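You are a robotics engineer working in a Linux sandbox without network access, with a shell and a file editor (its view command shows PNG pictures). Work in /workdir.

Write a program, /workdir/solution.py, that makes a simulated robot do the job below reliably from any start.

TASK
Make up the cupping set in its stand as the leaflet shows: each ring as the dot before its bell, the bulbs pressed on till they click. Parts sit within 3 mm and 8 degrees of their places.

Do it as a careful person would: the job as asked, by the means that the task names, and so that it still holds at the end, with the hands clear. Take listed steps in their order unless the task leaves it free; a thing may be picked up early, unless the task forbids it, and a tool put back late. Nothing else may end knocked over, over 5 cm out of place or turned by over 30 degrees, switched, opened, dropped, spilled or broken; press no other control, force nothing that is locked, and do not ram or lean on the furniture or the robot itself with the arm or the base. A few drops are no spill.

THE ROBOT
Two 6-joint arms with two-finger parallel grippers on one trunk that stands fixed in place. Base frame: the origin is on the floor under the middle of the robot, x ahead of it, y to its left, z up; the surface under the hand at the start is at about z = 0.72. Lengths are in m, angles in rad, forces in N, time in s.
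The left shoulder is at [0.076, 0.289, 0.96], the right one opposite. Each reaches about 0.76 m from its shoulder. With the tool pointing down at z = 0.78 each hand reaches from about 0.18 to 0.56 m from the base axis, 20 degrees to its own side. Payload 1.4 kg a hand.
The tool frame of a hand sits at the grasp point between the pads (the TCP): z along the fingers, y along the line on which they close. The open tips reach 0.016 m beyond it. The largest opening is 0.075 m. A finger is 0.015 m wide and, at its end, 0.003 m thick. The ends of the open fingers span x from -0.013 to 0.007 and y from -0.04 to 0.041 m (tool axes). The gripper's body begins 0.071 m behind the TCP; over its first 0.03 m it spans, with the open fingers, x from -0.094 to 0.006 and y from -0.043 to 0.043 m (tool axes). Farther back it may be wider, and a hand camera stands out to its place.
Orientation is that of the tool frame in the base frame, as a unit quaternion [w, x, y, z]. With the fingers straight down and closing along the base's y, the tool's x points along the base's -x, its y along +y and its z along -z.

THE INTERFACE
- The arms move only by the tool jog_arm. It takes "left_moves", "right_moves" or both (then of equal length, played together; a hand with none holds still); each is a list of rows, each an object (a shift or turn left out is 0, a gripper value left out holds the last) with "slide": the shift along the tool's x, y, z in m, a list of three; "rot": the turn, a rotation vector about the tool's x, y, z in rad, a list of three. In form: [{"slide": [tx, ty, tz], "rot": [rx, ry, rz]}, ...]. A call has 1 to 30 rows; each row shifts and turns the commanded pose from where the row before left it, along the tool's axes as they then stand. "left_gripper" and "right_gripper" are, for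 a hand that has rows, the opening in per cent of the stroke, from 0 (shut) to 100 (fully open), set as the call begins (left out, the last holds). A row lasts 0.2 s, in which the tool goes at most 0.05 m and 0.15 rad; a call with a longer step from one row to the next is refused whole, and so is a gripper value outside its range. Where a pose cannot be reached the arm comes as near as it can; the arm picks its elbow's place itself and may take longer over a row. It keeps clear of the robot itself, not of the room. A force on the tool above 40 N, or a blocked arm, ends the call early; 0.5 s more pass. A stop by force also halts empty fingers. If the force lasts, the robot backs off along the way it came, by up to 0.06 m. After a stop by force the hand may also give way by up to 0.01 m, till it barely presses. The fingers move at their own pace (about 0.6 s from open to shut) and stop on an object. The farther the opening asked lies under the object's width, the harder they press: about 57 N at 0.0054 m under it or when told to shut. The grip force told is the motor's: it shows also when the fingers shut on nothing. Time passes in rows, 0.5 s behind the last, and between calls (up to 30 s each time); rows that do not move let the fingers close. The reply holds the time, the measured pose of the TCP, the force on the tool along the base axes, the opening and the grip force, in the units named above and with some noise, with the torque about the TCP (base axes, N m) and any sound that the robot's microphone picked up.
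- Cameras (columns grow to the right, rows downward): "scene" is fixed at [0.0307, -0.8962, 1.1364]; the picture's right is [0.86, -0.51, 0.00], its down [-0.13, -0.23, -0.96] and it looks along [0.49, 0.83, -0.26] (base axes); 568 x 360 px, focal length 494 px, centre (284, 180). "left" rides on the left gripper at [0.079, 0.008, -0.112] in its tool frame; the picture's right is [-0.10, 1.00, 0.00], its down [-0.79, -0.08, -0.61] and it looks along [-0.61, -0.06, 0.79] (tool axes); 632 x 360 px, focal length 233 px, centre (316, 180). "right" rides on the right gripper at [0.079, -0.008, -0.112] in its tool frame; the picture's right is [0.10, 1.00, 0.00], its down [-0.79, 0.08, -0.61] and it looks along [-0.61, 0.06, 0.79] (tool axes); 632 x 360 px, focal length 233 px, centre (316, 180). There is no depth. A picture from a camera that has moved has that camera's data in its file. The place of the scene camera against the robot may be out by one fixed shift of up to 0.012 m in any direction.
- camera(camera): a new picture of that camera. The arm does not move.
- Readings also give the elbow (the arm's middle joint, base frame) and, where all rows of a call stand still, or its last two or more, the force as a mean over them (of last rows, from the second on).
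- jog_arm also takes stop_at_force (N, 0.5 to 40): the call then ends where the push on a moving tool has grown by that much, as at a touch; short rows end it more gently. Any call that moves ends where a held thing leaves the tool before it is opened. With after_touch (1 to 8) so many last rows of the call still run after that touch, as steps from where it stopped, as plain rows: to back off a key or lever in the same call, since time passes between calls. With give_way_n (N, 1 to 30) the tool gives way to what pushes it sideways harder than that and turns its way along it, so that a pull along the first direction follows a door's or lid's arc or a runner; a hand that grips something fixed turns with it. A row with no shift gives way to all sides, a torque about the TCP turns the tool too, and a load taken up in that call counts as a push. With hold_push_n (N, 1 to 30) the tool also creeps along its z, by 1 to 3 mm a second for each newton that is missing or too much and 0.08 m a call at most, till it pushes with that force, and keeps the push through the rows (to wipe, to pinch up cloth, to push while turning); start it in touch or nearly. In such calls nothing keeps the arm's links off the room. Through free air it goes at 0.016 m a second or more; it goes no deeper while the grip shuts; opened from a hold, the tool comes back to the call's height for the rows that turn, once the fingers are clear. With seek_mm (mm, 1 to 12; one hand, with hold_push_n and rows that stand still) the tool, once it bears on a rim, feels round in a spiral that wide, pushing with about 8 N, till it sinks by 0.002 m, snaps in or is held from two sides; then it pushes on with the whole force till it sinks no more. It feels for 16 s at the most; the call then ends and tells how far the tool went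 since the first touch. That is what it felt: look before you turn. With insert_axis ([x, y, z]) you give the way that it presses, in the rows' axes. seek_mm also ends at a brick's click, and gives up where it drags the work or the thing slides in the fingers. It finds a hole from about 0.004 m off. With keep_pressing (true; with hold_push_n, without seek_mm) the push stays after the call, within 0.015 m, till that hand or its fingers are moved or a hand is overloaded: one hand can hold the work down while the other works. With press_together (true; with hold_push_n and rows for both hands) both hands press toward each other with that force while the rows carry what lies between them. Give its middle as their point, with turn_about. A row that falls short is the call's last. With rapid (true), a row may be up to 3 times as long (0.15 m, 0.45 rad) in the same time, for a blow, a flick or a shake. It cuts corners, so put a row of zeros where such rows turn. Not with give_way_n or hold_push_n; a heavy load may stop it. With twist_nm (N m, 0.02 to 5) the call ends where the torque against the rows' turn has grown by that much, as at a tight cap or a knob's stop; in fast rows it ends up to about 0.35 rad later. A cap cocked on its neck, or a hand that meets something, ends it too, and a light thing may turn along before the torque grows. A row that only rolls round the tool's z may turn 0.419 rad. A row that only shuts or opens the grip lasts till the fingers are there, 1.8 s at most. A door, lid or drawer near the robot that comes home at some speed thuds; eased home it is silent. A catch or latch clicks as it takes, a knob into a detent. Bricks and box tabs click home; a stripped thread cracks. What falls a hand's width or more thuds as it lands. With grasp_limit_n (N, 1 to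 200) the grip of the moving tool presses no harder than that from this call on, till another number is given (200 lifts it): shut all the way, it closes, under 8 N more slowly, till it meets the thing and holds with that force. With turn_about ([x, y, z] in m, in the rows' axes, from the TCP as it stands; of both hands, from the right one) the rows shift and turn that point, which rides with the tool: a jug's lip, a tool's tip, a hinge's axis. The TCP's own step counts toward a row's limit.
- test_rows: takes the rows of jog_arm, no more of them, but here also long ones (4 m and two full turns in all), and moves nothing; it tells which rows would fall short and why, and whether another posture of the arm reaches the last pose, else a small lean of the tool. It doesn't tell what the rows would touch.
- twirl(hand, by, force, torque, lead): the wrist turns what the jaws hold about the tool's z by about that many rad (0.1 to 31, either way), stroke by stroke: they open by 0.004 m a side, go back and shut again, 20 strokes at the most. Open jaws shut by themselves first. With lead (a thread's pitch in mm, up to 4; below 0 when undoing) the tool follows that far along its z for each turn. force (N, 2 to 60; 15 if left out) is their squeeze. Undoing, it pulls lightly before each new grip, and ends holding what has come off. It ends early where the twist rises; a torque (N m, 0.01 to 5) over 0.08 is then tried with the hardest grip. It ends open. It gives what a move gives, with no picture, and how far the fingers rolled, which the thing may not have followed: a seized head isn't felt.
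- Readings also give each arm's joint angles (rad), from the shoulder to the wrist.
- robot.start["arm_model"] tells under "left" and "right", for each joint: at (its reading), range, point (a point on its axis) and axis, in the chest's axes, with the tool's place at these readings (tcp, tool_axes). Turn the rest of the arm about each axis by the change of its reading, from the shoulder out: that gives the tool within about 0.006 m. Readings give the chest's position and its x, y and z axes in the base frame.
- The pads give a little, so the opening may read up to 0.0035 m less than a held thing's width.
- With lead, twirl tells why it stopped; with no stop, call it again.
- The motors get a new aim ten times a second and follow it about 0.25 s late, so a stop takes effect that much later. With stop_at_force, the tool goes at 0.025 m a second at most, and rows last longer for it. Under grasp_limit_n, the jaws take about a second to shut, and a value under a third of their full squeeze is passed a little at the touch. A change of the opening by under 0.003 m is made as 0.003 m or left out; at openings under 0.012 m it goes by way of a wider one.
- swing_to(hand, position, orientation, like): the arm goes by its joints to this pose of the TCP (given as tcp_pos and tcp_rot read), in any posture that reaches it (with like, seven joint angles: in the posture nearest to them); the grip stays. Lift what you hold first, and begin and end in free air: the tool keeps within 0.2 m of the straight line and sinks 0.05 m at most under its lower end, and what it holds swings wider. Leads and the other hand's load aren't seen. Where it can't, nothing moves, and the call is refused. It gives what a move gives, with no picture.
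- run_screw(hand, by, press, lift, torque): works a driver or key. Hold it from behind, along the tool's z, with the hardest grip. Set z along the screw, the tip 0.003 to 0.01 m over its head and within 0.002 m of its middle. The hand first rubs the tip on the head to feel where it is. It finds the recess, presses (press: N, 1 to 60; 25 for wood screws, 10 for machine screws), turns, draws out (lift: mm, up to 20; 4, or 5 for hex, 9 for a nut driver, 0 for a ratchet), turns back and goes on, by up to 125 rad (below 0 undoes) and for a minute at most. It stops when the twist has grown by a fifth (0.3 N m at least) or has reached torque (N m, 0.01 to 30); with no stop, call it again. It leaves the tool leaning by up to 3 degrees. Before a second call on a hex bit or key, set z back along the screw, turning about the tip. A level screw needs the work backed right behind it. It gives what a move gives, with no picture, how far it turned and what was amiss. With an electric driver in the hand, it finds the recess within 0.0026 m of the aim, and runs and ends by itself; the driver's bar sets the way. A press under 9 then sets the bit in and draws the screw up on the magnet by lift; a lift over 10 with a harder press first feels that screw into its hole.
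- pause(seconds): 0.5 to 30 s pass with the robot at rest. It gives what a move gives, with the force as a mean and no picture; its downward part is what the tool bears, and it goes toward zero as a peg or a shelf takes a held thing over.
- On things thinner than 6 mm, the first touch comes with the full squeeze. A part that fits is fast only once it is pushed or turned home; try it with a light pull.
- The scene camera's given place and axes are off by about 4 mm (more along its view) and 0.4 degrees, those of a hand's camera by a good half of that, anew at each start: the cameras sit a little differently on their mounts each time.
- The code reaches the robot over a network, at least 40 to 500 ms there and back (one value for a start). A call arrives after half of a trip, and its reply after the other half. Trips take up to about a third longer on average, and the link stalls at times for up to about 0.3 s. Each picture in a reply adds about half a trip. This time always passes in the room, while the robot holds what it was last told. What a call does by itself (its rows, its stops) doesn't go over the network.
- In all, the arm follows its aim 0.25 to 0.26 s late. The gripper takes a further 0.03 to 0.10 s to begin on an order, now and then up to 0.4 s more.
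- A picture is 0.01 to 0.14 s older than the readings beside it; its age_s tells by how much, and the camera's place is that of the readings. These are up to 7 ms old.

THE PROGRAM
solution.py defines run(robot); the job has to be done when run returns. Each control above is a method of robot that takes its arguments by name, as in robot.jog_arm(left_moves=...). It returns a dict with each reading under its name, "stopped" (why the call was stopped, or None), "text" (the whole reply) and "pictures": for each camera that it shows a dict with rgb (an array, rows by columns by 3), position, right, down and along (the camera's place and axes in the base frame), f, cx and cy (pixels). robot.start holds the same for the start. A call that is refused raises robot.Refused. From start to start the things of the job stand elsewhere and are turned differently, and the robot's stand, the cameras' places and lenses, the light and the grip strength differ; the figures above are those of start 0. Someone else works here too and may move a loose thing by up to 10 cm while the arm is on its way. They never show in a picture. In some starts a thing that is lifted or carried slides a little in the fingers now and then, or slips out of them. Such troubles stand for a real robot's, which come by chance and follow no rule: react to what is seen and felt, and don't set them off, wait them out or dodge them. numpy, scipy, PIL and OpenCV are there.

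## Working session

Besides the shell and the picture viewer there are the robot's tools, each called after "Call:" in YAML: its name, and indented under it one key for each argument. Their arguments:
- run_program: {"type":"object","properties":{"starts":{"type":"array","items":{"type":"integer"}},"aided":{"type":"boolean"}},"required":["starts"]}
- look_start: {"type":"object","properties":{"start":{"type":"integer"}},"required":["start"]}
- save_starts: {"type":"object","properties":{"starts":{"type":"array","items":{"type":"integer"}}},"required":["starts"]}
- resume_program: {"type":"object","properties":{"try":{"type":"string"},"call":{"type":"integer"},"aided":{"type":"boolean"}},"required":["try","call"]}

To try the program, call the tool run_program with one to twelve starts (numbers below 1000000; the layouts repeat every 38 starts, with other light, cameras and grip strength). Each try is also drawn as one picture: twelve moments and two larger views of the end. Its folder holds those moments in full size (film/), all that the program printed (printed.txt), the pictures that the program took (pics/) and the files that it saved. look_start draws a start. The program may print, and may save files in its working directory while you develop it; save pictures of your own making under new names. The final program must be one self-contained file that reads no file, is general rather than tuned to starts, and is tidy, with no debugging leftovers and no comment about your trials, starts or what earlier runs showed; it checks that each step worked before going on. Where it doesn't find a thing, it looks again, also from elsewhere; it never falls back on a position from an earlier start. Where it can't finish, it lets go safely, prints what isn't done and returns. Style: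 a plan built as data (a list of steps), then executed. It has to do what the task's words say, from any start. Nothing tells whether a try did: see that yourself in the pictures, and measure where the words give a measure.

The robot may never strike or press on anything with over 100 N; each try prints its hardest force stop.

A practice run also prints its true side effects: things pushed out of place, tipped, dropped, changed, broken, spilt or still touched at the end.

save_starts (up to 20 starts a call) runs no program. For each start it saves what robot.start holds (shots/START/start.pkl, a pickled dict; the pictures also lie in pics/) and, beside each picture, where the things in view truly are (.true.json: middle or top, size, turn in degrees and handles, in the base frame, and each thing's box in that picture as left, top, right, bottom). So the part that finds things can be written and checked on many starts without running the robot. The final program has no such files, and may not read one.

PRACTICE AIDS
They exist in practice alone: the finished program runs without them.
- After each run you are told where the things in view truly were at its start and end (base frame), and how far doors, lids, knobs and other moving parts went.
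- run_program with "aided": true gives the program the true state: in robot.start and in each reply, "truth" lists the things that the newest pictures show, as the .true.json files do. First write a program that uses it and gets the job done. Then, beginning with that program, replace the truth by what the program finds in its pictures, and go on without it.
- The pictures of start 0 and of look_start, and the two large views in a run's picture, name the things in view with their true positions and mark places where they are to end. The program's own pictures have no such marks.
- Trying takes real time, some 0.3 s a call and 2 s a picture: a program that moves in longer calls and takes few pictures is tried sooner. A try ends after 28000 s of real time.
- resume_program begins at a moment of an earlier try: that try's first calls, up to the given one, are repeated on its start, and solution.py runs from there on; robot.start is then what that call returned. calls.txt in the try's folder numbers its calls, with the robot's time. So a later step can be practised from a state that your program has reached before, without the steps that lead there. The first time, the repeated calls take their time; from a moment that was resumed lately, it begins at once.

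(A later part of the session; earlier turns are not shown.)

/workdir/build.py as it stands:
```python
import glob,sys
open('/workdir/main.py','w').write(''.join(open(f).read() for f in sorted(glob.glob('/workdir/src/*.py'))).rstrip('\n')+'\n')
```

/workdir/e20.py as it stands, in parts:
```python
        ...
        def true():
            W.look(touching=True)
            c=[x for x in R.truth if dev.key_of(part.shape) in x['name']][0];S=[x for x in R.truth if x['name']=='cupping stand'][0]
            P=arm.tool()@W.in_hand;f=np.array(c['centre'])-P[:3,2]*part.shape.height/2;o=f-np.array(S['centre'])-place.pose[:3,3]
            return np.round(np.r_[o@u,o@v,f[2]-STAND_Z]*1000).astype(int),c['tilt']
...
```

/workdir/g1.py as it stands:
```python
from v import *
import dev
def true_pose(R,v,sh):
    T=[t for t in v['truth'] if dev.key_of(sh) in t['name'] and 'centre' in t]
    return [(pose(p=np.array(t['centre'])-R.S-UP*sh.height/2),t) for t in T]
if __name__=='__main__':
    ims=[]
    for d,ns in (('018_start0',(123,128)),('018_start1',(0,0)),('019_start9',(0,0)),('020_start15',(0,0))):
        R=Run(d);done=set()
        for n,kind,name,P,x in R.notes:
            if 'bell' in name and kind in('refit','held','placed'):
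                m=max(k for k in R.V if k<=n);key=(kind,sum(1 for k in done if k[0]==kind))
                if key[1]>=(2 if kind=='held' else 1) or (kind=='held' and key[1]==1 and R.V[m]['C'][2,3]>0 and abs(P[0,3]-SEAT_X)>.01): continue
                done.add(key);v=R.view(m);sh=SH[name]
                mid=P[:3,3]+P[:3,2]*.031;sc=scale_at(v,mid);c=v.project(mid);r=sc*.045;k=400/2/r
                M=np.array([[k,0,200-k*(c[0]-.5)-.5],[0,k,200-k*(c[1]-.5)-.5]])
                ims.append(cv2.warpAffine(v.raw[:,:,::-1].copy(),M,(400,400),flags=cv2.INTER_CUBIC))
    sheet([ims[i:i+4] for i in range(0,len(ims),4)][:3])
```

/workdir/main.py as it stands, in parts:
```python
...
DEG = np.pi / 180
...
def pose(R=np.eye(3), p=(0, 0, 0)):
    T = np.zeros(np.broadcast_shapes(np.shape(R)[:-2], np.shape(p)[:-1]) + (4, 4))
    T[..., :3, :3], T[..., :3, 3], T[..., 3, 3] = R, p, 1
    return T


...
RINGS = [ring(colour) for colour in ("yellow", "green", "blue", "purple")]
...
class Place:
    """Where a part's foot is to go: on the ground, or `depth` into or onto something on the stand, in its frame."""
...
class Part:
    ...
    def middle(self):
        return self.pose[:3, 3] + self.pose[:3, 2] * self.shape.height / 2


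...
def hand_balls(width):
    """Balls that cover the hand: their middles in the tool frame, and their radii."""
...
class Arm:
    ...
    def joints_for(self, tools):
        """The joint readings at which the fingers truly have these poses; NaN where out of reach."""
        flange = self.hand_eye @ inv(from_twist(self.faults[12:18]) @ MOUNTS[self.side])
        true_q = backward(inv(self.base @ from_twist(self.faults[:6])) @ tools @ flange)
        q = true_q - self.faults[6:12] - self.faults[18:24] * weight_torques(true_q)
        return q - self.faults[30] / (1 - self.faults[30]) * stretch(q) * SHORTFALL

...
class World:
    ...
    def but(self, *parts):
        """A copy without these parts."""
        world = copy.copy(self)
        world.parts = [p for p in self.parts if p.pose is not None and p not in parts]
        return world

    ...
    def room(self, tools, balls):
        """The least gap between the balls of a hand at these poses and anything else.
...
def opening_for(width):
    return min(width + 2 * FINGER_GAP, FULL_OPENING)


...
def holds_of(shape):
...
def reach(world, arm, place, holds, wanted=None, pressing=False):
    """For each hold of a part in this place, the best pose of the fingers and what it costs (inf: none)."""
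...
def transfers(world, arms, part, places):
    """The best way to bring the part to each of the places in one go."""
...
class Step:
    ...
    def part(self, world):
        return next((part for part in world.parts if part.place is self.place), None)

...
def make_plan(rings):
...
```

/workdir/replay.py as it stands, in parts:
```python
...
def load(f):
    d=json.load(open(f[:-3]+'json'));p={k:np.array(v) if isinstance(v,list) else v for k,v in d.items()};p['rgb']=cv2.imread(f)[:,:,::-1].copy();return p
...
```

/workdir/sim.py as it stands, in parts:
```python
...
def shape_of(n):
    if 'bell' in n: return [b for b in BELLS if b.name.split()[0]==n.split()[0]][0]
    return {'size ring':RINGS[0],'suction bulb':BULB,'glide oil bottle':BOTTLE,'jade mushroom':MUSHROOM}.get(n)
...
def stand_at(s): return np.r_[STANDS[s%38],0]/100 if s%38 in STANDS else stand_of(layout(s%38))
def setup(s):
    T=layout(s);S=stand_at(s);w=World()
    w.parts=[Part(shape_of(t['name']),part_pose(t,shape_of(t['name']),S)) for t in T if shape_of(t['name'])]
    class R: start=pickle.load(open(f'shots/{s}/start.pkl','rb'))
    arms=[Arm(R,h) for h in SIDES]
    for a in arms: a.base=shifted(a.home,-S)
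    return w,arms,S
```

```bash
cd /workdir && cat src/g_job.py
```

```text
# ---------------------------------------------------------------- looking, taking and putting

SURVEYS = (((-.04, .03), (-.21, .09), (-.16, .27), (.02, .24), (.11, .17), (.11, .04)),  # for the left hand
           ((-.28, .04), (-.28, .22), (-.12, .13), (-.04, .32), (.08, .30), (.06, .09)))
ABOVE_ALL = .87
# Shifts towards the camera's side and across its view, by which a place is felt for.
TRIES = np.array([(0, 0), (0, 0), (0, 1), (0, -1), (-1, 0), (1, 0), (0, 0), (-2, 0), (2, 0), (0, 0), (1, 1), (1, -1)])
PRESSING_SQUEEZE = 45
SEATED = .0035


def note(*words):
    pass


def nearest_spin(P, hold, tool):
    """The pose of the fingers on a part at P, in this hold, that is turned least from `tool`."""
    tools = P @ pose(turn(2, np.arange(0, 360, .25) * DEG)) @ hold
    return tools[np.argmax(np.einsum("nij,ij->n", tools[:, :3, :3], tool[:3, :3]))]


class Worker:
    def __init__(self, robot):
        self.world = World()
        self.arms = [Arm(robot, side) for side in SIDES]
        self.arm = self.arms[0]  # the one at work; the other is parked
        self.held = self.hold = self.in_hand = None
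        self.origin = None  # the place from which the held part was taken
        self.glimpses = []  # the last looks at it: the opening, the way down in the tool frame, and marks on it
        self.wary = True  # whether any part that isn't in its place is a reason to look at all of them again
        for arm in self.arms:
            arm.travel(joint_path([arm.q, self.rest(arm)]))

    # -- getting about

    @staticmethod
    def rest(arm):
        return backward(tool_pose((.22, .11 * SIDES[arm.side], .01), 0, .15))

    def go(self, q, **options):
        arm = self.arm
        points, radii = hand_balls(max(arm.width, options.get("opening", 0)))
        if self.held:
            own, own_radii = self.held.shape.balls()
            points, radii = np.vstack([points, carry(self.in_hand, own)]), np.r_[radii, own_radii]
        path = joint_path([arm.q, q]) if arm.base is None else route(self.world.but(self.held), arm, q, (points, radii))
        arm.travel(path, rest=1, **options)

    def use(self, arm):
        if arm is not self.arm:
            self.go(self.rest(self.arm))
            self.arm = arm

    def lift(self, height):
        self.arm.lead = np.zeros(6)
        q = raised(self.arm, self.arm.q, self.arm.tool()[2, 3] + height)
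        self.arm.jog([forward(q)], step=.012, rest=1)

    # -- looking

    def look(self, touching=False):
        arm, world = self.arm, self.world
        view = arm.picture(world.stand)
        if arm.base is None and not arm.find_stand(view):
            return None
        if self.held:
            self.held.pose = arm.tool() @ self.in_hand
        hidden = view.hidden.copy()
        for part in world.but().parts:
            for skin in part.shape.skins:
                view.paint(hidden, carry(part.pose, skin), 4)
        seen = arm.locate(view, hidden, touching)
        for part in world.parts:
            if part.place:
                part.pose = view.stand @ inv(world.stand) @ part.pose
        world.stand = view.stand
        white = board_colour(view)
        if white is not None:
            arm.white = white if arm.white is None else .8 * arm.white + .2 * white
        sort_colours(view, arm.white if arm.white is not None else (240, 222, 190))
        note("look", view, seen, touching)
        return view

    def look_at(self, point, views=(), lowest=0.0, opening=0.0):
        """A picture of a point, unlike the given ones; none if the arm at work can't get a view of it."""
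        q = viewpoint(self.world, self.arm, point, [view.camera[:3, 3] for view in views], lowest)
        if q is None:
            return []
        self.go(q, opening=opening)
        return [self.look()]

    def get_bearings(self):
        """Finds the stand with the arm at work, from one of several places."""
        s = SIDES[self.arm.side]
        for x, y, heading, tilt in ((.32, -.2, -.2, .4), (.3, -.22, -.5, .45), (.36, -.15, -.1, .5), (.3, -.1, -.3, .3)):
            self.go(backward(tool_pose((x, y * s, .01), heading * s, tilt)), opening=0)
            view = self.look()
            if view:
                return view
        raise Setback("the stand can't be seen")

    def survey(self, points):
        """Pictures of these points and of their mirror images, each by the hand on its side."""
        views = []
        for arm in sorted(self.arms, key=lambda a: a is not self.arm):
            self.use(arm)
            fingers, first = [], arm.base is None
            if first:
                views.append(self.get_bearings())
            for k, (x, y) in enumerate(points):
                point = np.array([x, y * SIDES[arm.side], BOARD_Z])
                new = self.look_at(point, views[-1:], ABOVE_ALL, FULL_OPENING if first and k < 3 else 0)
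                views += new
                fingers += [(view, arm.width) for view in new if arm.width > .07]
            if first and fingers:
                arm.hand_eye = fit_fingers(fingers, MOUNTS[arm.side])
        return views

    def take_stock(self):
        """Finds all loose parts anew. Returns the pictures."""
        placed = [part for part in self.world.parts if part.place]
        loose_parts = [part for part in self.world.parts if not part.place]
        earlier = [Part(part.shape, part.pose) for part in loose_parts if part.pose is not None]
        views = []
        for points in SURVEYS:
            views += self.survey(points)
            for part in loose_parts:
                part.pose = None
            find_parts(loose_parts, placed, views, earlier)
            note("stock", loose_parts)
            if all(part.pose is not None for part in loose_parts):
                break
        return views

    def check_loose_parts(self, view):
        """Makes sure that the loose parts which the view should show plainly are still there."""
        shifts = level_grid((-.004, .005, -.004, .005), .002).reshape(-1, 3)
        for part in self.world.but().parts:
            if self.wary and not part.place and norm(part.middle() - view.camera[:3, 3]) < .33:
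                values, shares = contrasts(part.shape, view, part.pose, shifts, masked(view, part, self.world.parts)[1])
                if shares.min() > .6 and (values / shares).max() < CLEAR:
                    self.wary = False
                    raise Setback(f"the {part.shape.name} has been moved")

    def refit(self, part, views, search=False):
        """Follows a loose part in new pictures, of which the last counts most. With `search`, it may have rolled."""
        for view in views[:-1]:
            view.blur = .002
        sights = [masked(view, part, self.world.parts) for view in views]
        P, score = fit_resting(part.shape, part.pose, sights, (.006, .005, .004, .003, .002, .0015))
        for start in likeliest_poses(part.shape, part.middle(), views) if search else ():
            other, other_score = fit_resting(part.shape, start, sights)
            if other_score > score + .05:
                P, score = other, other_score
        clear, share = clarity(part.shape, P, sights[-1:])
        note("refit", part, P, score * 100, 100, (clear, share))
        if share > .3 and min(score, 2 * clear) < CLEAR:
            raise Setback(f"the {part.shape.name} isn't where it was")
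        part.pose = P

    def look_in_hand(self):
        """Sees how the part sits between the fingers, in which it may have slid or turned."""
        arm, part = self.arm, self.held
        view = self.look()
        self.check_grip()
        tool, sight = arm.tool(), masked(view, part, self.world.parts)
        P, score = tool @ self.in_hand, 0
        self.glimpses = [glimpse for glimpse in self.glimpses[-3:] if abs(glimpse[0] - arm.width) < .003]
        if self.glimpses:
            ways = np.array([-UP, tool[:3, :3] @ self.glimpses[-1][1], tool[:3, 2]])
            marks, pivot = np.vstack([glimpse[2] for glimpse in self.glimpses]), carry(P, self.hold.grip[None])[0]
            P, score = slipped_pose(P, marks, *sight, pivot, tool[:3, 1], ways)
        part.pose = settled_pose(part.shape, P, sight, tool, self.hold.grip, arm.width)
        self.glimpses.append((arm.width, -tool[2, :3], marks_on(part.shape, part.pose, *sight)))
        self.in_hand = inv(tool) @ part.pose
        note("held", part, part.pose, score * 100, 0, clarity(part.shape, part.pose, [sight]))

    def check_grip(self):
        part = self.held
        if self.hold.width - self.arm.width > part.shape.give + .004:
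            self.held = None
            raise Setback(f"the {part.shape.name} has left the fingers")

    def check_placed(self, part, views):
        """Makes sure that the views don't show the part to be missing from its place."""
        P, depth = part.pose, part.place.depth
        sights = [masked(view, part, self.world.parts) for view in views]
        starts = [P, shifted(P, UP * depth / 2), shifted(P, UP * depth)]
        starts += [moved(starts[1], P[:3, 3], np.r_[0, 0, 0, 12 * DEG * axis]) for axis in circle(4)]
        fits = []
        for k, start in enumerate(starts):
            found, _, fitting, in_sight = fit_part(part.shape, start, sights, loose(.003, .08), (.004, .003, .002, .0015))
            fits.append((match(part.shape, found, sights, fitting, in_sight) - .06 * (k > 0), found))
        score, found = max(fits, key=lambda fit: fit[0])
        clear, share = clarity(part.shape, found, sights)
        note("placed", part, found, score * 100, fits[0][0] * 100, (clear, share))
        if share > .4 and max(score, clear) < .08:
            part.place, part.clicked = None, False
            raise Setback(f"the {part.shape.name} isn't in its place")

    # -- taking

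    def grasp(self, transfer, squeeze):
        """Shuts the fingers on the part. Returns False instead if it lies otherwise than was planned for."""
        part, hold, tool = transfer.part, transfer.hold, transfer.take
        self.use(transfer.arm)
        arm, planned, opening = self.arm, Part(part.shape, part.pose), opening_for(hold.width)
        views = self.look_at(part.middle(), opening=FULL_OPENING)
        if views and part.place:
            self.check_placed(part, views)
        elif views:
            self.check_loose_parts(views[0])
            self.refit(part, views, search=True)
        if norm(part.middle() - planned.middle()) > .006 or angle_between(part.pose[:3, 2], planned.pose[:3, 2]) > .25:
            return False
        tool = nearest_spin(part.pose, hold.tool, tool)
        self.go(raised(arm, arm.joints_for(transfer.take), tool[2, 3] + .06), opening=min(opening + .01, FULL_OPENING))
        for heights in ((LIFT,), (.02, .004)):
            for height in heights:
                arm.edge_to(shifted(tool, UP * height), step=.012, opening=opening)
            views.append(self.look())
            if not part.place:
                self.refit(part, views)
            tool = nearest_spin(part.pose, hold.tool, tool)
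        arm.settle(tool, .0012, .0015)
        note("at", arm.miss(tool) * 1000)
        if norm(arm.miss(tool)) > .004:
            raise Setback(f"the fingers don't get round the {part.shape.name}")
        arm.jog([], opening=0, rest=5, grasp_limit_n=squeeze)
        note("shut", arm.width, hold.width, arm.reply[arm.side + "_grip_force"], inv(arm.tool()) @ part.pose)
        if not -.002 < hold.width - arm.width < part.shape.give:
            raise Setback(f"the fingers missed the {part.shape.name}")
        return True

    def take(self, transfer):
        part = transfer.part
        if not self.grasp(transfer, part.shape.squeeze):
            return False
        self.held, self.hold, self.in_hand = part, transfer.hold, inv(self.arm.tool()) @ part.pose
        self.origin, self.glimpses = Place(part.pose), []
        self.look_in_hand()
        self.lift(LIFT)
        self.look_in_hand()
        return True

    def release(self, width):
        self.arm.jog([], opening=opening_for(width), rest=3)
        self.held = None
        self.lift(LIFT)

    # -- putting

    def height_over(self, goal):
        return -self.arm.miss(goal(0), self.in_hand[:3, 3])[2]

    def push(self, tool, force, step=.002):
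        """Leads the fingers towards a pose, and has the held part's foot push with this force."""
        arm = self.arm
        arm.jog([arm.led(arm.leaning(arm.aim_for(tool), force, self.in_hand[:3, 3]))], step=step, rest=1)
        self.look(touching=True)

    def hover(self, tool):
        """Brings the held part to where `tool(0)` has it, as exactly as may be."""
        self.arm.edge_to(tool(.006), step=.005)
        self.look_in_hand()
        self.arm.edge_to(tool(.002), step=.005)
        self.arm.settle(tool(0), .0008, .003, self.in_hand[:3, 3], 3)

    def lower(self, goal, height):
        """Lowers the held part from over this height till it bears on something."""
        self.hover(lambda rise: goal(height + .004 + rise))
        left = aim = self.height_over(goal)
        while aim > -.003 and left - aim < .006:
            aim = max(min(left - .009, aim - .003), -.003)
            self.arm.edge_to(goal(aim), 0, step=.002, rest=1)
            left = self.height_over(goal)
        self.look(touching=True)

    def slide_in(self, goal, depth):
        """Lands the tipped part just beyond its hole, draws it back till its low edge catches, and rights it."""
        def leaning(height, beyond):
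            return tipped(goal(height), carry(goal(height), self.in_hand[None, :3, 3])[0], beyond)

        radius = self.held.shape.profile[0, 1]
        self.hover(lambda rise: leaning(depth + radius * TIP + .003 + rise, BEYOND))
        back = towards_camera(self.arm.tool()) * (2.4 if radius > .01 else 1.7)
        self.arm.edge_to(leaning(depth - .001, BEYOND), 0, step=.002)
        self.push(leaning(depth - .001, BEYOND), -.8 * UP)
        note("  landed", self.arm.miss(goal(depth), self.in_hand[:3, 3]) * 1000)
        self.push(leaning(depth - .002, 0), back - 1.2 * UP)
        note("  drawn", self.arm.miss(goal(depth), self.in_hand[:3, 3]) * 1000)
        self.push(goal(self.height_over(goal) - .001), back / 2 - 2 * UP, .003)
        for _ in range(4):
            before = self.height_over(goal)
            self.push(goal(before), -5 * UP, .004)
            note("  pushed", self.arm.miss(goal(0), self.in_hand[:3, 3]) * 1000)
            if not .002 < self.height_over(goal) < min(before - .001, depth - .003):
                break

    def put(self, place, leave):
        """Brings the held part to a place, feels its way in, and lets go of it there."""
        arm, part = self.arm, self.held
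        shift, drifts = np.zeros(3), [np.zeros(3)]

        def goal(height):
            return shifted(nearest_spin(self.world.where(place), inv(self.in_hand), leave), UP * height + shift)

        self.go(raised(arm, arm.joints_for(leave), leave[2, 3] + place.depth + .03), step=.035)
        self.look_in_hand()
        arm.edge_to(goal(place.depth + .016), step=.008)
        stuck = place.depth
        for back, across in TRIES[:5] * .002 if place.hole else TRIES * .001:
            way = towards_camera(arm.tool())
            shift = back * way + across * np.cross(UP, way) - np.mean(drifts, 0) * .7
            if place.hole:
                self.slide_in(goal, place.depth)
            else:
                self.lower(goal, stuck)
                drifts.append(arm.miss(goal(0), self.in_hand[:3, 3]) * (-1, -1, 0))
            stuck = self.height_over(goal)
            note("  bears", arm.miss(goal(0), self.in_hand[:3, 3]) * 1000)
            arm.edge_to(goal(stuck), 0, step=.006)
            if stuck < SEATED + .001 * (part.shape is BULB) or not place.depth:
                break
            stuck = place.depth if place.hole else min(stuck, place.depth)
            arm.edge_to(goal(stuck + .012), 0, step=.005)
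        else:
            raise Setback(f"the {part.shape.name} doesn't go in")
        part.place, part.pose = place if place.depth else None, self.world.where(place)
        self.release(self.hold.width)
        view = self.look()
        self.lift(.025)
        if part.place:
            self.check_placed(part, [view])
        self.wary = True

    def move(self, transfer):
        note("=====", transfer)
        if self.take(transfer):
            self.put(transfer.place, transfer.leave)

    def press(self, transfer):
        """Takes hold of a part in its place and presses it down, ever harder, till it clicks."""
        note("=====", transfer)
        arm, part = transfer.arm, transfer.part
        arm.clicked = False
        if not self.grasp(transfer, PRESSING_SQUEEZE):
            return
        q, foot = arm.q, in_frame(arm.tool(), part.pose[:3, 3])
        try:
            for force in range(8, HARDEST_PUSH + 1, 3):
                command = arm.led(arm.leaning(q, -force * UP, foot))
                if arm.clicked or norm(command[:3, 3] - forward(q)[:3, 3]) > MOST_GIVE:
                    break
                arm.jog([command], step=.005, rest=1)
                note("  press", force, (arm.tool_at(arm.q) - arm.tool_at(q))[:3, 3] * 1000, np.array(arm.reply[arm.side + "_contact_force"]), arm.width)
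            arm.jog([arm.led(q)], step=.008, rest=1)
        finally:
            part.clicked = arm.clicked
        self.release(transfer.hold.width)
        view = self.look()
        self.lift(.025)
        self.check_placed(part, [view])
        if not part.clicked:
            raise Setback(f"the {part.shape.name} doesn't click")

    # -- after a setback

    def set_down(self):
        """Puts the held part on the ground: upright if may be, else as it is held or where it came from."""
        part, world = self.held, self.world.but(self.held)
        hold = Hold(inv(self.in_hand), self.hold.grip, self.hold.width, 0)
        places = [(0, place) for place in free_places(world, part.shape, np.eye(3), part.middle(), 8)]
        places += [(3, place) for place in free_places(world, part.shape, part.pose[:3, :3], part.middle(), 4)]
        options = []
        for dislike, place in places + [(1, self.origin)]:
            (leave,), (cost,) = reach(world, self.arm, place, [hold])
            options.append((cost + dislike, place, leave))
        cost, place, leave = min(options, key=lambda option: option[0])
        if not np.isfinite(cost):
            raise Setback(f"there is no place for the {part.shape.name}")
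        self.put(place, leave)

    def free_hand(self):
        """Sets down what the hand still holds, and lifts the open hand clear."""
        for _ in range(3):
            with contextlib.suppress(Setback, self.arm.robot.Refused):
                if self.held:
                    self.arm.jog([], rest=5)
                    self.check_grip()
                    self.lift(.04)
                    self.look_in_hand()
                    self.set_down()
        if self.held:
            points = carry(self.arm.tool() @ self.in_hand, self.held.shape.skin)
            with contextlib.suppress(Setback):
                self.lift(-(points[:, 2] - ground(points, self.world.stand)).min())
        self.release(max(self.arm.width, .036))
```

```bash
cd /workdir && cat dev.py p1.py sim.py ed.py h1.py; ls; ls runs | tail -30
```

```text
import pickle,time,numpy as np,cv2,traceback
np.set_printoptions(precision=1,suppress=True,linewidth=170)
class Logged:
    """records every call"""
    def __init__(s,r): s._r=r;s.start=r.start;s.Refused=r.Refused;s.n=0;s.t=0;s.truth=[];s.calls=[];s.views=[];s.f=open('out.txt','w');s.S=None;s.notes=[];s.stand=None;s.known={}
    def __getattr__(s,n):
        f=getattr(s._r,n)
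        def g(**k):
            r=f(**k);s.n+=1;s.t=r.get('time',s.t)
            if n=='camera':
                s.truth=r.get('truth') or []
                for t in s.truth:
                    if t['name']=='cupping stand' and 'centre' in t:
                        if s.S is None: s.S=np.array(t['centre'])*[1,1,0]
                        now=(tuple(t['centre']),t.get('yaw'))
                        if s.stand and now!=s.stand: s.say('  STAND truly',(t['centre']-s.S)[:2]*1000,t.get('yaw'))
                        s.stand=now
            else:
                extra=[l for l in r['text'].split('\n') if not l.startswith(('time','left_','right_','chest','left joints','right joints','truth','stops so far')) and l.strip()]
                if extra or r['stopped']: s.say('  call',r['stopped'] or ' | '.join(extra)[:200])
            s.calls.append((n,{a:b for a,b in k.items()},{a:b for a,b in r.items() if a not in('pictures','text')}));return r
        return g
    def say(s,*a): print('%d %.0fs'%(s.n,s.t),*a,file=s.f,flush=True)
    def save(s): pickle.dump((s.calls,s.views,s.notes,s.S),open('log.pkl','wb'))
def key_of(shape): return {'oil':'oil','mus':'jade','bul':'bulb'}.get(shape.name[:3]) or ('ring' if shape.bore else shape.name.split()[0]+' cupping')
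def hook(M,R):
    init=M.Worker.__init__
    def init2(W,r): R.W=W;init(W,r)
    M.Worker.__init__=init2
    def against(part,P,truth=None):
        mid=P[:3,3]+P[:3,2]*part.shape.height/2
        T=[t for t in truth or R.truth if key_of(part.shape) in t['name'] and 'centre' in t]
        s='at %s t%.0f'%((mid-(0,0,.72))*1000,M.angle_between(P[:3,2],M.UP)/M.DEG)
        if T and R.S is not None:
            t=min(T,key=lambda t:M.norm(t['centre']-R.S-mid));s+=' err %s true t%d'%((mid+R.S-t['centre'])*1000,t['tilt'])
        return s
    def note(kind,*a):
        W=R.W;arm=W.arm
        if kind=='look':
            v,seen,touching=a
            if R.views and M.norm(R.views[-1]['stand'][:2,3]-v.stand[:2,3])>.0001: R.say('  stand now',v.stand[:2,3]*1000,'%.1f'%(v.stand[1,0]*57.3))
            R.views.append(dict(n=R.n,h=arm.side,w=arm.width,q=arm.q.copy(),hand_eye=arm.hand_eye,C=v.camera,stand=v.stand,fitted=seen.good(),counts=(seen.fitting,seen.in_sight),touching=touching,white=arm.white,truth=R.truth,f=v.f,in_hand=W.in_hand if W.held else None,grip=W.hold.grip if W.held else None,held=W.held.shape.name if W.held else None,parts=[(p.shape.name,p.pose,p.place is not None) for p in W.world.parts]))
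            if not seen.good(): R.say('  stand not fitted',seen.fitting,seen.in_sight)
        elif kind=='stock':
            truth=[t for v in R.views[-14:] for t in v['truth']]
            for p in a[0]:
                if p.pose is None: R.say('  LOST',p.shape.name)
                else: R.say('  stock',p.shape.name,against(p,p.pose,truth),'%.2f'%p.score)
        elif kind=='=====':
            t=a[0];l=lambda X:'%.0f/%.0f'%(np.arccos(-X[2,2])/M.DEG,t.arm.joints_for(X)[2]/M.DEG)
            R.say(kind,t.part.shape.name,t.arm.side,'grip %.0f'%(t.hold.grip[2]*1000),l(t.take),l(t.leave),'to',t.place.pose[:2,3]*1000,'cost %.1f cpu %.0f'%(t.cost,time.process_time()))
        elif a and isinstance(a[0],M.Part):
            R.notes.append((R.n,kind,a[0].shape.name,a[1],a[2:]))
            x=''
            if kind=='held': x='hand %s %s'%((W.in_hand[:3,3]+W.in_hand[:3,2]*a[0].shape.height/2)*1000,W.in_hand[:3,2]*57.3)
            R.say(kind,a[0].shape.name,against(a[0],a[1]),'%d/%d'%a[2:4],'%.2f %.1f'%a[4],x)
        else: R.say(kind,*[('%s %s'%(x[:3,3]*1000,x[:3,2]*57.3) if isinstance(x,np.ndarray) and x.shape==(4,4) else round(x,4) if isinstance(x,float) else x) for x in a])
    M.note=note
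def run_logged(M,robot,run=None):
    R=Logged(robot);hook(M,R)
    try: (run or M.run)(R)
    except Exception: R.say(traceback.format_exc());print('CRASH')
    finally: R.say('END cpu %.0f'%time.process_time());R.save()
from sim import *
import sys
class Wk:
    move='move';press='press'
def trial(s,verbose=False):
    w,arms,S=setup(s);out=[];t0=time.time();W=Wk();W.world,W.arms,W.arm=w,arms,arms[0]
    for p,r in zip([p for p in w.parts if p.shape.bore],RINGS): p.shape=r
    plan=make_plan(RINGS)
    for it in range(28):
        left=[x for x in plan if not x.done(w)]
        if not left: break
        try: action,t=next_move(W,left)
        except Setback as e:
            out.append('!'+str(e))
            for x in [x for x in left if x.stage==left[0].stage][:1]:
                p=next((p for p in w.parts if p.shape is x.shape and not p.place),None) or x.part(w)
                if p is None: plan.remove(x);continue
                p.place=x.place;p.pose=w.where(x.place);p.clicked=x.action=='press'
            continue
        l=lambda X:np.arccos(-X[2,2])/DEG
        out.append('%s%s:%s%d,%d(%.1f)'%('P' if action=='press' else '' if t.place.depth else '>',t.part.shape.name[:3],t.arm.side[0],l(t.take),l(t.leave),t.cost))
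        t.part.pose=w.where(t.place);W.arm=t.arm;t.part.clicked=action=='press'
        if t.place.depth: t.part.place=t.place
    print(s,len(w.parts),'%.0fs'%(time.time()-t0),' '.join(o for o in out if verbose or o[0] in '>!' or float(o.split('(')[1][:-1])>2.9),flush=True)
if __name__=='__main__':
    for s in sys.argv[1:]: trial(int(s.rstrip('v')),s[-1]=='v')
# offline stand-ins for planning tests
from main import *
def bend(a,b): return Rotation.from_rotvec(unit(np.cross(a,b))*angle_between(a,b)).as_matrix()
import json,pickle,time
np.set_printoptions(precision=3,suppress=True,linewidth=170)
def part_pose(t,shape,S):
    yaw,tilt=t['yaw']*DEG,t['tilt']*DEG
    a=np.array([np.sin(tilt)*np.cos(yaw+YAWOFF),np.sin(tilt)*np.sin(yaw+YAWOFF),np.cos(tilt)])
    return pose(bend(UP,a) if tilt else np.eye(3),np.array(t['centre'])-S-a*shape.height/2)
YAWOFF=np.pi
def layout(s):
    T={}
    for c in ['scene','left','right']:
        for t in json.load(open(f'shots/{s}/pics/000_{c}.true.json'))['things']:
            if 'centre' in t and 'yaw' in t: T[(t['name'],tuple(t['centre']))]=t
    return list(T.values())
def shape_of(n):
    if 'bell' in n: return [b for b in BELLS if b.name.split()[0]==n.split()[0]][0]
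    return {'size ring':RINGS[0],'suction bulb':BULB,'glide oil bottle':BOTTLE,'jade mushroom':MUSHROOM}.get(n)
def stand_of(T):
    for t in T:
        if t['name']=='cupping stand': return np.array(t['centre'])*[1,1,0]
        if t['name']=='parts board': return np.array(t['centre'])*[1,1,0]-[.005,0,0]
STANDS={2:(56,4),3:(56,4),4:(56,-11),5:(56,9),9:(51,-11),10:(51,-1),13:(56,-6),14:(56,-1),16:(56,-11),17:(51,-1),20:(56,4),21:(51,-6),24:(56,9),26:(56,-11),28:(51,-1),29:(51,-1),31:(56,4),32:(56,-1),33:(56,-6),34:(56,-6),37:(56,4)}
def stand_at(s): return np.r_[STANDS[s%38],0]/100 if s%38 in STANDS else stand_of(layout(s%38))
def setup(s):
    T=layout(s);S=stand_at(s);w=World()
    w.parts=[Part(shape_of(t['name']),part_pose(t,shape_of(t['name']),S)) for t in T if shape_of(t['name'])]
    class R: start=pickle.load(open(f'shots/{s}/start.pkl','rb'))
    arms=[Arm(R,h) for h in SIDES]
    for a in arms: a.base=shifted(a.home,-S)
    return w,arms,S
def sub(f,a,b,count=1):
    s=open('/workdir/src/'+f).read()
    if a not in s: print('MISSING',f,a[:70]);return
    open('/workdir/src/'+f,'w').write(s.replace(a,b,count))
def cut(f,a,b,new):
    """replace from the start of a up to (not including) b"""
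    s=open('/workdir/src/'+f).read()
    if a not in s: print('MISSING',f,a[:70]);return
    i=s.index(a);j=s.index(b,i+len(a)) if b else len(s)
    open('/workdir/src/'+f,'w').write(s[:i]+new+s[j:])
import re,sys,glob,numpy as np,collections
S=collections.defaultdict(list)
for f in sorted(glob.glob('runs/%s_start*/out.txt'%sys.argv[1])):
    for l in open(f):
        m=re.match(r'(\d+) \d+s (held|refit|placed) (.*?) at \[(.*?)\] t(\d+) err \[(.*?)\] true t(\d+) (-?\d+)/(-?\d+) (\S+) (\S+)',l)
        if m:
            k=m[3].split()[-1];e=np.array(m[6].split(),float);S[m[2],k].append((f.split('/')[1][9:],int(m[1]),np.linalg.norm(e[:2]),e[2],int(m[5])-int(m[7]),int(m[8]),int(m[9]),float(m[10])))
for k,v in sorted(S.items()):
    a=np.array([x[2:] for x in v]);p=lambda c:np.percentile(c,[5,50,95]).round(1)
    print(k,len(v),'xy',p(a[:,0]),'z',p(a[:,1]),'dt',p(a[:,2]),'score',p(a[:,3]))
    if len(sys.argv)>2 and k[0] in sys.argv[2] and k[1] in sys.argv[2]:
        print('   ',' '.join('%s:%d(%.0f,%.0f,%d;%d/%d)'%x[:7] for x in v if x[2]>2.5 or abs(x[3])>2.5 or abs(x[4])>5))
__pycache__
ba.py
build.py
c1.py
c2.py
c3.py
c4.py
c5.py
c6.py
c7.py
dbg.py
dev.py
e19.py
e20.py
e22.py
ed.py
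exp.py
fing.py
g1.py
g2.py
g3.py
g4.py
g5.py
g6.py
g7.py
h1.py
h10.py
h11.py
h12.py
h13.py
h13b.py
h2.py
h3.py
h4.py
h5.py
h6.py
h7.py
h8.py
h9.py
kin.py
kin0.py
l1.py
l2.py
lay.py
main.py
mont.py
p0.py
p1.py
pics
plot.py
replay.py
runs
shots
sim.py
solution.py
solution_wrapper.py
src
src_013
src_020
src_021
start0
t1.py
t10.py
t11.py
t12.py
t13.py
t14.py
t15.py
t16.py
t17.py
t17b.py
t18.py
t2.py
t3.py
t4.py
t5.py
t6.py
t7.py
t8.py
t9.py
tmp
trk0.py
up.py
v.py
010_start24
011_start0
011_start13
012_start0
013_start0
013_start1
014_start0
015_start0
016_start0
017_start0
018_start0
018_start1
019_start0
019_start1
019_start15
019_start9
020_start0
020_start1
020_start15
021_start0
021_start1
021_start15
021_start18
021_start22
021_start9
022_start0
023_start0
023_start1
023_start22
023_start9
```

```bash
cd /workdir && python build.py && (OMP_NUM_THREADS=1 OPENBLAS_NUM_THREADS=1 python p1.py 2v 3v 4v 7v 13v > tmp/pA.txt 2>&1 &) ; OMP_NUM_THREADS=1 OPENBLAS_NUM_THREADS=1 python p1.py 16v 20v 23v 24v 35v > tmp/pB.txt 2>&1; sleep 30; cat tmp/pA.txt tmp/pB.txt; cat lay.py
```

```text
2 14 85s oil:r54,54(2.3) >med:r50,50(6.7) mus:l45,45(1.5) tin:l14,14(0.9) lar:r19,19(1.0) med:l25,25(1.1) !the small bell can't be reached yel:l0,0(1.8) gre:l4,4(3.0) pur:r4,4(4.5) >bul:r46,29(1.3) blu:r19,19(7.0) bul:l14,14(0.4) bul:l25,25(0.6) bul:l29,45(1.2) bul:l29,45(1.4) Pbul:l14,14(0.3) Pbul:l19,19(0.4) Pbul:l25,25(1.3) Pbul:r25,25(0.5)
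3 14 65s >sma:l45,45(2.0) oil:r54,54(2.3) mus:l45,45(1.5) tin:l14,14(0.9) lar:r19,19(1.0) sma:l19,19(1.0) !the medium bell can't be reached yel:l0,0(1.8) gre:r17,45(3.2) pur:r4,4(4.6) blu:l14,14(5.2) bul:l25,25(0.6) bul:l29,45(1.1) bul:r19,54(1.3) bul:l39,35(1.6) Pbul:l14,14(0.3) Pbul:l19,19(0.4) Pbul:l25,25(1.3) Pbul:r25,25(0.5)
4 14 43s >mus:r50,50(2.2) oil:r45,45(1.6) mus:r25,25(0.6) lar:r10,10(0.8) med:r35,35(1.7) sma:l50,50(3.4) !the tiny bell can't be reached blu:r15,14(2.9) pur:r0,0(3.1) gre:r4,4(3.3) yel:r14,14(4.9) bul:r10,10(0.3) bul:l29,45(1.1) bul:l24,50(1.3) bul:r37,45(2.7) Pbul:r10,10(0.3) Pbul:r14,14(0.3) Pbul:r19,19(0.4) Pbul:r25,25(1.8)
7 14 43s oil:r40,40(1.2) mus:l50,50(1.9) lar:r0,0(0.7) med:r29,29(1.7) sma:l35,35(1.7) !the tiny bell can't be reached blu:r0,0(2.6) gre:r0,0(2.6) yel:l18,45(2.6) pur:r0,0(2.9) bul:r4,4(0.3) bul:r10,10(0.3) bul:l25,50(1.2) bul:l29,45(1.2) Pbul:l14,14(0.3) Pbul:l19,19(0.4) Pbul:r4,4(0.2) Pbul:r10,10(0.3)
13 14 55s >tin:l13,1(1.7) oil:r59,59(2.4) !the mushroom can't be reached lar:r10,10(0.8) med:r40,40(2.2) sma:l45,45(2.7) >tin:l9,7(0.7) tin:l54,50(4.2) pur:r0,0(3.2) yel:l10,10(3.2) blu:r4,4(3.4) gre:r14,14(4.7) bul:r14,14(0.4) bul:l29,45(1.2) bul:l20,54(1.3) bul:r29,45(1.5) Pbul:r14,14(0.3) Pbul:r19,19(0.4) Pbul:r25,25(1.4) Pbul:l25,25(0.7)
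16 14 48s >mus:l40,40(1.2) oil:r45,45(1.7) mus:r25,25(0.6) lar:r10,10(0.8) med:r45,45(2.5) !the tiny bell can't be reached !the small bell can't be reached blu:r0,0(2.8) pur:r0,0(3.1) gre:r4,4(3.3) yel:l19,19(5.0) bul:r14,14(0.4) bul:l9,80(2.5) bul:r33,80(3.4) >bul:l25,25(0.7) bul:r25,50(1.3) Pbul:r10,10(0.3) Pbul:r14,14(0.3) Pbul:r19,19(0.4) Pbul:r25,25(1.8)
20 14 56s oil:r54,54(2.3) mus:l45,45(1.8) tin:l14,14(0.9) lar:r19,19(1.0) sma:l19,19(1.0) !the medium bell can't be reached yel:l0,0(1.8) gre:l4,4(3.0) blu:r9,29(3.5) pur:r4,4(4.5) bul:r25,25(0.6) bul:l40,35(1.6) bul:r10,65(1.6) bul:l48,65(2.8) Pbul:l14,14(0.3) Pbul:l19,19(0.4) Pbul:l25,25(1.3) Pbul:r25,25(0.5)
23 14 70s >tin:l25,8(1.5) oil:r35,35(1.0) mus:r45,45(2.1) lar:r0,0(0.7) med:r14,14(0.9) sma:l19,19(1.0) tin:l53,50(4.1) yel:l0,0(1.8) blu:r0,0(2.6) gre:l15,25(2.8) pur:r0,0(2.9) bul:r4,4(0.3) bul:r10,10(0.3) bul:r25,50(1.3) bul:l20,54(1.5) Pbul:l14,14(0.3) Pbul:l19,19(0.4) Pbul:r4,4(0.2) Pbul:r10,10(0.3)
24 14 103s >tin:l14,7(0.8) oil:r65,65(3.2) mus:l50,50(3.7) lar:r25,25(1.1) med:r35,35(1.7) sma:l45,45(4.4) tin:l54,50(5.7) yel:l0,0(1.7) gre:l14,14(2.3) blu:l4,4(3.6) pur:r10,10(7.2) bul:l19,19(0.5) bul:r24,50(1.3) bul:l30,45(1.3) bul:l29,45(1.6) Pbul:l14,14(0.3) Pbul:l14,14(0.3) Pbul:l19,19(0.4) Pbul:r25,25(1.7)
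35 14 32s oil:r45,45(1.6) mus:r40,40(1.2) lar:r0,0(0.7) med:r29,29(1.6) sma:l40,40(2.1) !the tiny bell can't be reached yel:l0,0(1.8) gre:r0,0(2.6) blu:r0,0(2.7) pur:r0,0(2.9) bul:r4,4(0.3) bul:r14,59(1.4) bul:l25,50(1.8) bul:l22,75(3.5) Pbul:l14,14(0.3) Pbul:l19,19(0.4) Pbul:r4,4(0.2) Pbul:r10,10(0.3)
import json,glob,sys,pickle
for s in map(int,sys.argv[1:]):
    T={}
    for c in ['scene','left','right']:
        for t in json.load(open(f'shots/{s}/pics/000_{c}.true.json'))['things']:
            if 'centre' in t: T[(t['name'],tuple(t['centre']))]=t
    st=pickle.load(open(f'shots/{s}/start.pkl','rb'))
    by={}
    for (n,c),t in sorted(T.items()):
        if not any(k in n for k in ['cupping','ring','bulb','oil','jade']): continue
        if 'yaw' not in t: continue
        ex=''
        if t['tilt']: ex=' t%d'%t['tilt']
        if (t['tilt'] and 'bulb' in n) or 'stand' in n: ex+=' y%d'%t['yaw']
        if 'bell' in n or 'oil' in n or 'jade' in n: by.setdefault(n,[]).append('(%d,%d%s)'%(c[0]*1000,c[1]*1000,ex+('' if c[2] in (.759,.771,.753) else ' z%d'%(c[2]*1000))))
        else: by.setdefault(n,[]).append('(%d,%d,%d%s)'%(c[0]*1000,c[1]*1000,c[2]*1000,ex))
    print(s,' '.join(n.replace(' cupping bell','').replace('suction ','').replace('size ','').replace('cupping ','').replace('glide oil ','').replace(' mushroom','')+''.join(v) for n,v in by.items()))
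```

```bash
cd /workdir && cat > lw.py <<'E'
from sim import *
import sys
# layout in world frame (mm)
for s in map(int,sys.argv[1:]):
    w,arms,S=setup(s)
    print(s,'S',(S[:2]*1000).round(),' '.join('%s(%d,%d%s)'%(p.shape.name[:3] if not p.shape.bore else 'r',*(p.middle()[:2]*1000),'' if p.pose[2,2]>.999 else ' t%d y%d'%(np.arccos(p.pose[2,2])/DEG,np.arctan2(p.pose[1,2],p.pose[0,2])/DEG)) for p in w.parts))
E
python lw.py 2 3 20 4 7 16 35 13 23 24
```

```text
2 S [560.  40.] tin(-47,167) r(-128,196) sma(136,60) r(-194,-110) med(124,-68) r(-193,-264) lar(-32,-200) r(-194,-29) oil(44,-208) mus(47,196) bul(-215,145 t73 y33) bul(-128,311 t73 y-99) bul(-108,-145) bul(-168,-253 t75 y-163)
3 S [560.  40.] tin(-35,199) r(-188,43) sma(119,82) r(-156,-143 t28 y16) med(110,1) r(-193,-23) lar(-32,-200) r(-143,-29) oil(106,-87) mus(91,218) bul(-206,208 t73 y-14) bul(-52,309 t73 y-121) bul(-108,-145) bul(-115,-285 t73 y47)
20 S [560.  40.] tin(-30,170) r(-213,223) sma(36,199) r(-204,-117) med(127,36) r(-156,-161 t30 y110) lar(-25,-233) r(-177,-288) oil(138,-150) mus(129,133) bul(-85,142 t112 y170) bul(-135,75 t74 y128) bul(-108,-145) bul(-106,-302 t74 y6)
4 S [ 560. -110.] tin(-42,317 t93 y-166) r(-194,121) sma(148,217) r(-204,-163) med(96,-174) r(-157,-226 t28 y-109) lar(-32,-200) r(-206,-59) oil(136,-80) mus(124,48) bul(-226,269 t73 y-1) bul(-200,182 t74 y0) bul(-89,-57 t74 y-117) bul(-108,-215)
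7 S [510. -60.] tin(37,322 t93 y-139) r(-155,144 t30 y27) sma(115,161) r(-214,-101) med(136,-129) r(-183,-292) lar(-25,-239) r(-188,-237) oil(130,-35) mus(122,89) bul(-213,95 t74 y-77) bul(-213,187 t73 y-87) bul(-107,-145) bul(-107,-215)
16 S [ 560. -110.] tin(-73,324 t99 y171) r(-183,289) sma(142,84) r(-231,-73) med(138,-147) r(-147,-218) lar(-32,-200) r(-192,8) oil(144,-209) mus(84,202) bul(-56,198 t74 y0) bul(-118,112 t74 y-16) bul(-108,-145) bul(-74,-278 t112 y79)
35 S [510. -60.] tin(-47,317 t102 y-32) r(-82,272) sma(117,110) r(-142,-23) med(142,-179) r(-248,-228) lar(-32,-200) r(-212,-57) oil(132,41) mus(141,-79) bul(-178,298 t74 y-146) bul(-237,175 t74 y142) bul(-107,-145) bul(-42,-297 t73 y27)
13 S [560. -60.] tin(-26,314 t103 y0) r(-195,148) sma(114,166) r(-234,-25) med(130,-174) r(-202,-121) lar(-32,-200) r(-197,25) oil(147,-18) mus(142,41) bul(-211,95 t74 y-4) bul(-216,289 t73 y-62) bul(-108,-145) bul(-63,-281 t73 y110)
23 S [510. -60.] tin(9,316 t102 y175) r(-202,218) sma(37,200) r(-154,34 t37 y102) med(70,-203) r(-196,-73) lar(-37,-229) r(-194,-247) oil(109,-35) mus(143,38) bul(-211,56 t74 y-16) bul(-72,241 t74 y31) bul(-107,-145) bul(-107,-215)
24 S [560.  90.] tin(-45,315 t103 y164) r(-130,109) sma(132,51) r(-148,-31) med(44,-200) r(-231,19) lar(-32,-200) r(-198,-54) oil(142,-218) mus(139,-46) bul(-196,100 t73 y-162) bul(-199,261 t74 y-68) bul(-108,-145) bul(-105,-294 t73 y65)
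```

```bash
cd /workdir && cat > p2.py <<'E'
from sim import *
import sys
def tk(w,arms,part):
    holds=holds_of(part.shape);o=[]
    for arm in arms:
        T,c=reach(w.but(part),arm,Place(part.pose),holds);c=c+[h.cost for h in holds];k=np.argmin(c)
        q=arm.joints_for(T[k])
        o.append('%s %.1f n%d g%d lean%d q%s room%.0f'%(arm.side[0],c[k],np.isfinite(c).sum(),holds[k].grip[2]*1000,np.arccos(-T[k][2,2])/DEG,(q/DEG).round(),1000*w.but(part).room(T[k][None],hand_balls(opening_for(holds[k].width)))[0]) if np.isfinite(c[k]) else arm.side[0]+' -')
    return ' | '.join(o)
for a in sys.argv[1:]:
    s,n=a.split(':');w,arms,S=setup(int(s));part=next(p for p in w.parts if p.shape.name.startswith(n))
    print(a,'initial',tk(w,arms,part))
    print('   alone',tk(w.but(*[p for p in w.parts if p is not part]),arms,part))
    step=next(x for x in make_plan(RINGS) if x.shape is part.shape)
    print('   direct %.1f'%transfers(w,arms,part,[step.place])[0].cost,'alone %.1f'%transfers(w.but(*[p for p in w.parts if p is not part]),arms,part,[step.place])[0].cost)
E
export OMP_NUM_THREADS=1 OPENBLAS_NUM_THREADS=1; python p2.py 2:sma 2:med 3:med 20:med 16:sma 13:mus 4:tin 7:tin 16:tin 35:tin 13:tin 23:tin 24:tin
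```

```text
2:sma initial l 4.1 n3 g15 lean45 q[-18.  76. -48. -75.   2.   2.] room3 | r -
   alone l 2.7 n8 g15 lean50 q[-12.  78. -49. -75. -25. -22.] room12 | r -
   direct 5.2 alone 4.0
2:med initial l - | r -
   alone l - | r 3.5 n4 g15 lean50 q[ 20.  81. -55. -74.  19.  17.] room12
   direct inf alone 4.9
3:med initial l 3.8 n1 g15 lean45 q[-23.  75. -44. -76.   0.   0.] room3 | r -
   alone l 3.8 n1 g15 lean45 q[-23.  75. -44. -76.   0.   0.] room3 | r -
   direct 4.9 alone 4.9
20:med initial l 4.0 n1 g15 lean45 q[-19.  76. -47. -75.  -2.  -2.] room3 | r -
   alone l 4.0 n3 g15 lean45 q[-19.  76. -47. -75.  -2.  -2.] room3 | r -
   direct 5.1 alone 5.1
16:sma initial l - | r -
   alone l - | r -
   direct inf alone inf
13:mus initial l - | r -
   alone l - | r -
   direct inf alone inf
4:tin initial l - | r -
   alone l - | r -
   direct inf alone inf
7:tin initial l - | r -
   alone l - | r -
   direct inf alone inf
16:tin initial l - | r -
   alone l - | r -
   direct inf alone inf
35:tin initial l - | r -
   alone l - | r -
   direct inf alone inf
13:tin initial l 1.5 n10 g15 lean13 q[-10.  68. -38. -29.  14.   8.] room7 | r -
   alone l 1.5 n10 g15 lean13 q[-10.  68. -38. -29.  14.   8.] room7 | r -
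   direct inf alone inf
23:tin initial l 1.5 n30 g15 lean25 q[-14.  67. -34. -37.  26.  12.] room7 | r -
   alone l 1.5 n30 g15 lean25 q[-14.  67. -34. -37.  26.  12.] room7 | r -
   direct inf alone inf
24:tin initial l 0.7 n43 g15 lean14 q[  6.  61. -24. -47.  11. -20.] room9 | r -
   alone l 0.7 n43 g15 lean14 q[  6.  61. -24. -47.  11. -20.] room9 | r -
   direct inf alone inf
```

```bash
cd /workdir && cat > l3.py <<'E'
from sim import *
import collections
D=collections.defaultdict(list)
for s in range(38):
    S=stand_at(s);T={}
    for c in ['scene','left','right']:
        for t in json.load(open(f'shots/{s}/pics/000_{c}.true.json'))['things']:
            if not shape_of(t['name']): T[t['name']]=t
    for n,t in T.items():
        if 'centre' in t: D[n].append((s,tuple(((t['centre']-S)*1000).round().astype(int).tolist()),tuple(t.get('size',())),t.get('yaw')))
        else: D[n].append((s,str(t)[:100]))
for n,v in D.items():
    c=collections.Counter(x[1:] for x in v);print(n,len(v),c.most_common(5),len(c))
E
python l3.py | cut -c1-600
```

```text
cupping stand 17 [(((0, 0, 740), (0.27, 0.136, 0.024), -90.0), 17)] 1
parts board 7 [(((5, 0, 730), (0.5, 0.31, 0.02), -90.0), 7)] 1
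yellow toner plug 17 [(((-118, -324, 726), (0.012, 0.012, 0.052), 90.0), 16), (((-118, -325, 726), (0.012, 0.012, 0.052), 90.0), 1)] 2
purple face towel 7 [(((-60, 436, 743), (), None), 7)] 1
white towel dish 7 [(((-60, 435, 740), (0.17, 0.17, 0.04), -90.0), 7)] 1
blue toner plug 7 [(((-118, -494, 726), (0.012, 0.012, 0.052), 90.0), 7)] 1
orange toner plug 3 [(((-118, -452, 726), (0.012, 0.012, 0.052), 90.0), 3)] 1
green toner plug 3 [(((-118, -537, 726), (0.012, 0.012, 0.052), 90.0), 3)] 1
purple toner plug 8 [(((-118, -367, 726), (0.012, 0.012, 0.052), 90.0), 8)] 1
```

```bash
cd /workdir && cat g5.py; ls runs/023_start1 runs/023_start1/film; grep -n "SETBACK\|=====" runs/023_start1/out.txt | tail -22 | cut -c1-120; ls runs/023_start1/pics | head -5;  ls runs/023_start1/pics | wc -l
```

```text
from g1 import *
def full(R,n,k=1.3):
    v=R.view(n);w=v.d;im=cv2.resize(v.raw[:,:,::-1],None,fx=k,fy=k,interpolation=cv2.INTER_CUBIC)
    pts=np.where((EDGE_KINDS=='board')[:,None],EDGE_POINTS,carry(v.stand,EDGE_POINTS))
    for p in v.project(pts): cv2.circle(im,tuple((p*k).astype(int).tolist()),1,(255,0,0),-1)
    for name,P,pl in w['parts']:
        if P is not None and scale_at(v,P[:3,3]):
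            for p in outline(SH[name],v,P)[1]: cv2.circle(im,tuple((p*k).astype(int).tolist()),1,(0,0,255),-1)
    cv2.putText(im,'%s %d %s'%(R.d[-10:],n,w['counts']),(4,16),0,.55,(0,255,255),2);return im
if __name__=='__main__':
    a=sys.argv[1:];ims=[]
    for x in a:
        if '_' in x: R=Run(x)
        else: ims.append(full(R,max(k for k in R.V if k<=int(x))))
    sheet([ims[i:i+2] for i in range(0,len(ims),2)])
runs/023_start1:
calls.txt
film
film.png
log.pkl
out.txt
pics
printed.txt
solution.py

runs/023_start1/film:
00_0s.png
01_54s.png
02_131s.png
03_186s.png
04_261s.png
05_403s.png
06_579s.png
07_885s.png
08_1037s.png
09_1222s.png
10_1508s.png
11_1706s.png
81:159 289s ===== large bell right grip 15 15/-2 15/-28 to [-22. -96.] cost 0.9 cpu 38
98:193 342s ===== medium bell right grip 15 30/-32 30/-18 to [-22. -21.] cost 1.4 cpu 41
116:231 392s ===== small bell left grip 15 35/-27 35/23 to [-22.  47.] cost 1.7 cpu 43
138:292 478s ===== yellow ring left grip 5 0/39 0/-28 to [-22. 108.] cost 1.6 cpu 47
139:294 485s SETBACK the bulb has been moved
153:323 560s ===== yellow ring left grip 5 0/40 0/-27 to [-22. 108.] cost 1.6 cpu 56
165:355 615s ===== green ring left grip 5 0/13 0/-33 to [-22.  47.] cost 2.0 cpu 59
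188:439 712s ===== blue ring left grip 5 0/-34 0/-34 to [-22. -21.] cost 2.7 cpu 63
201:472 756s ===== purple ring left grip 5 3/-21 10/-33 to [-22. -96.] cost 3.3 cpu 65
219:521 822s ===== bulb right grip 29 15/21 15/-35 to [-22. -96.] cost 0.4 cpu 72
232:551 873s ===== bulb left grip 29 25/17 50/42 to [-22. 108.] cost 1.3 cpu 76
253:625 968s ===== bulb right grip 29 15/-29 60/3 to [-22.  47.] cost 1.4 cpu 79
266:655 1019s SETBACK the bulb can't be reached
270:684 1096s SETBACK the bulb can't be reached
276:713 1171s SETBACK the bulb can't be reached
280:742 1247s SETBACK the bulb can't be reached
286:771 1321s SETBACK the bulb can't be reached
290:800 1397s SETBACK the bulb can't be reached
296:829 1471s SETBACK the bulb can't be reached
301:858 1547s SETBACK the bulb can't be reached
307:887 1622s SETBACK the bulb can't be reached
309:916 1697s SETBACK the bulb can't be reached
000_left.json
000_left.png
000_right.json
000_right.png
000_scene.json
614
```

```bash
cd /workdir && rm -f tmp/a.png && cat g1.py | head -40; python - <<'E'
import pickle,numpy as np
c,V,N,S=pickle.load(open('/workdir/runs/023_start1/log.pkl','rb'))
for v in V:
    if 655<v['n']<686: print(v['n'],v['h'],(v['C'][:3,3]*1000).round())
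E
```

```text
from v import *
import dev
def true_pose(R,v,sh):
    T=[t for t in v['truth'] if dev.key_of(sh) in t['name'] and 'centre' in t]
    return [(pose(p=np.array(t['centre'])-R.S-UP*sh.height/2),t) for t in T]
if __name__=='__main__':
    ims=[]
    for d,ns in (('018_start0',(123,128)),('018_start1',(0,0)),('019_start9',(0,0)),('020_start15',(0,0))):
        R=Run(d);done=set()
        for n,kind,name,P,x in R.notes:
            if 'bell' in name and kind in('refit','held','placed'):
                m=max(k for k in R.V if k<=n);key=(kind,sum(1 for k in done if k[0]==kind))
                if key[1]>=(2 if kind=='held' else 1) or (kind=='held' and key[1]==1 and R.V[m]['C'][2,3]>0 and abs(P[0,3]-SEAT_X)>.01): continue
                done.add(key);v=R.view(m);sh=SH[name]
                mid=P[:3,3]+P[:3,2]*.031;sc=scale_at(v,mid);c=v.project(mid);r=sc*.045;k=400/2/r
                M=np.array([[k,0,200-k*(c[0]-.5)-.5],[0,k,200-k*(c[1]-.5)-.5]])
                ims.append(cv2.warpAffine(v.raw[:,:,::-1].copy(),M,(400,400),flags=cv2.INTER_CUBIC))
    sheet([ims[i:i+4] for i in range(0,len(ims),4)][:3])
659 right [-165. -141.  981.]
661 right [-343. -193.  977.]
663 right [-215. -341. 1015.]
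665 right [ -80. -157. 1000.]
668 right [ -30. -347.  982.]
670 right [-137. -121.  949.]
673 left [-162.   82. 1001.]
675 left [-328.  146. 1000.]
677 left [-237.  316. 1018.]
679 left [ -67.  145. 1003.]
682 left [-40. 336. 985.]
684 left [-106.  106.  984.]
```

```bash
cd /workdir && python g5.py 023_start1 663 668 677 682 && ls -la tmp/a.png
```

```text
-rw-r--r-- 1 agent agent 2259240 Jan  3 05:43 tmp/a.png
```

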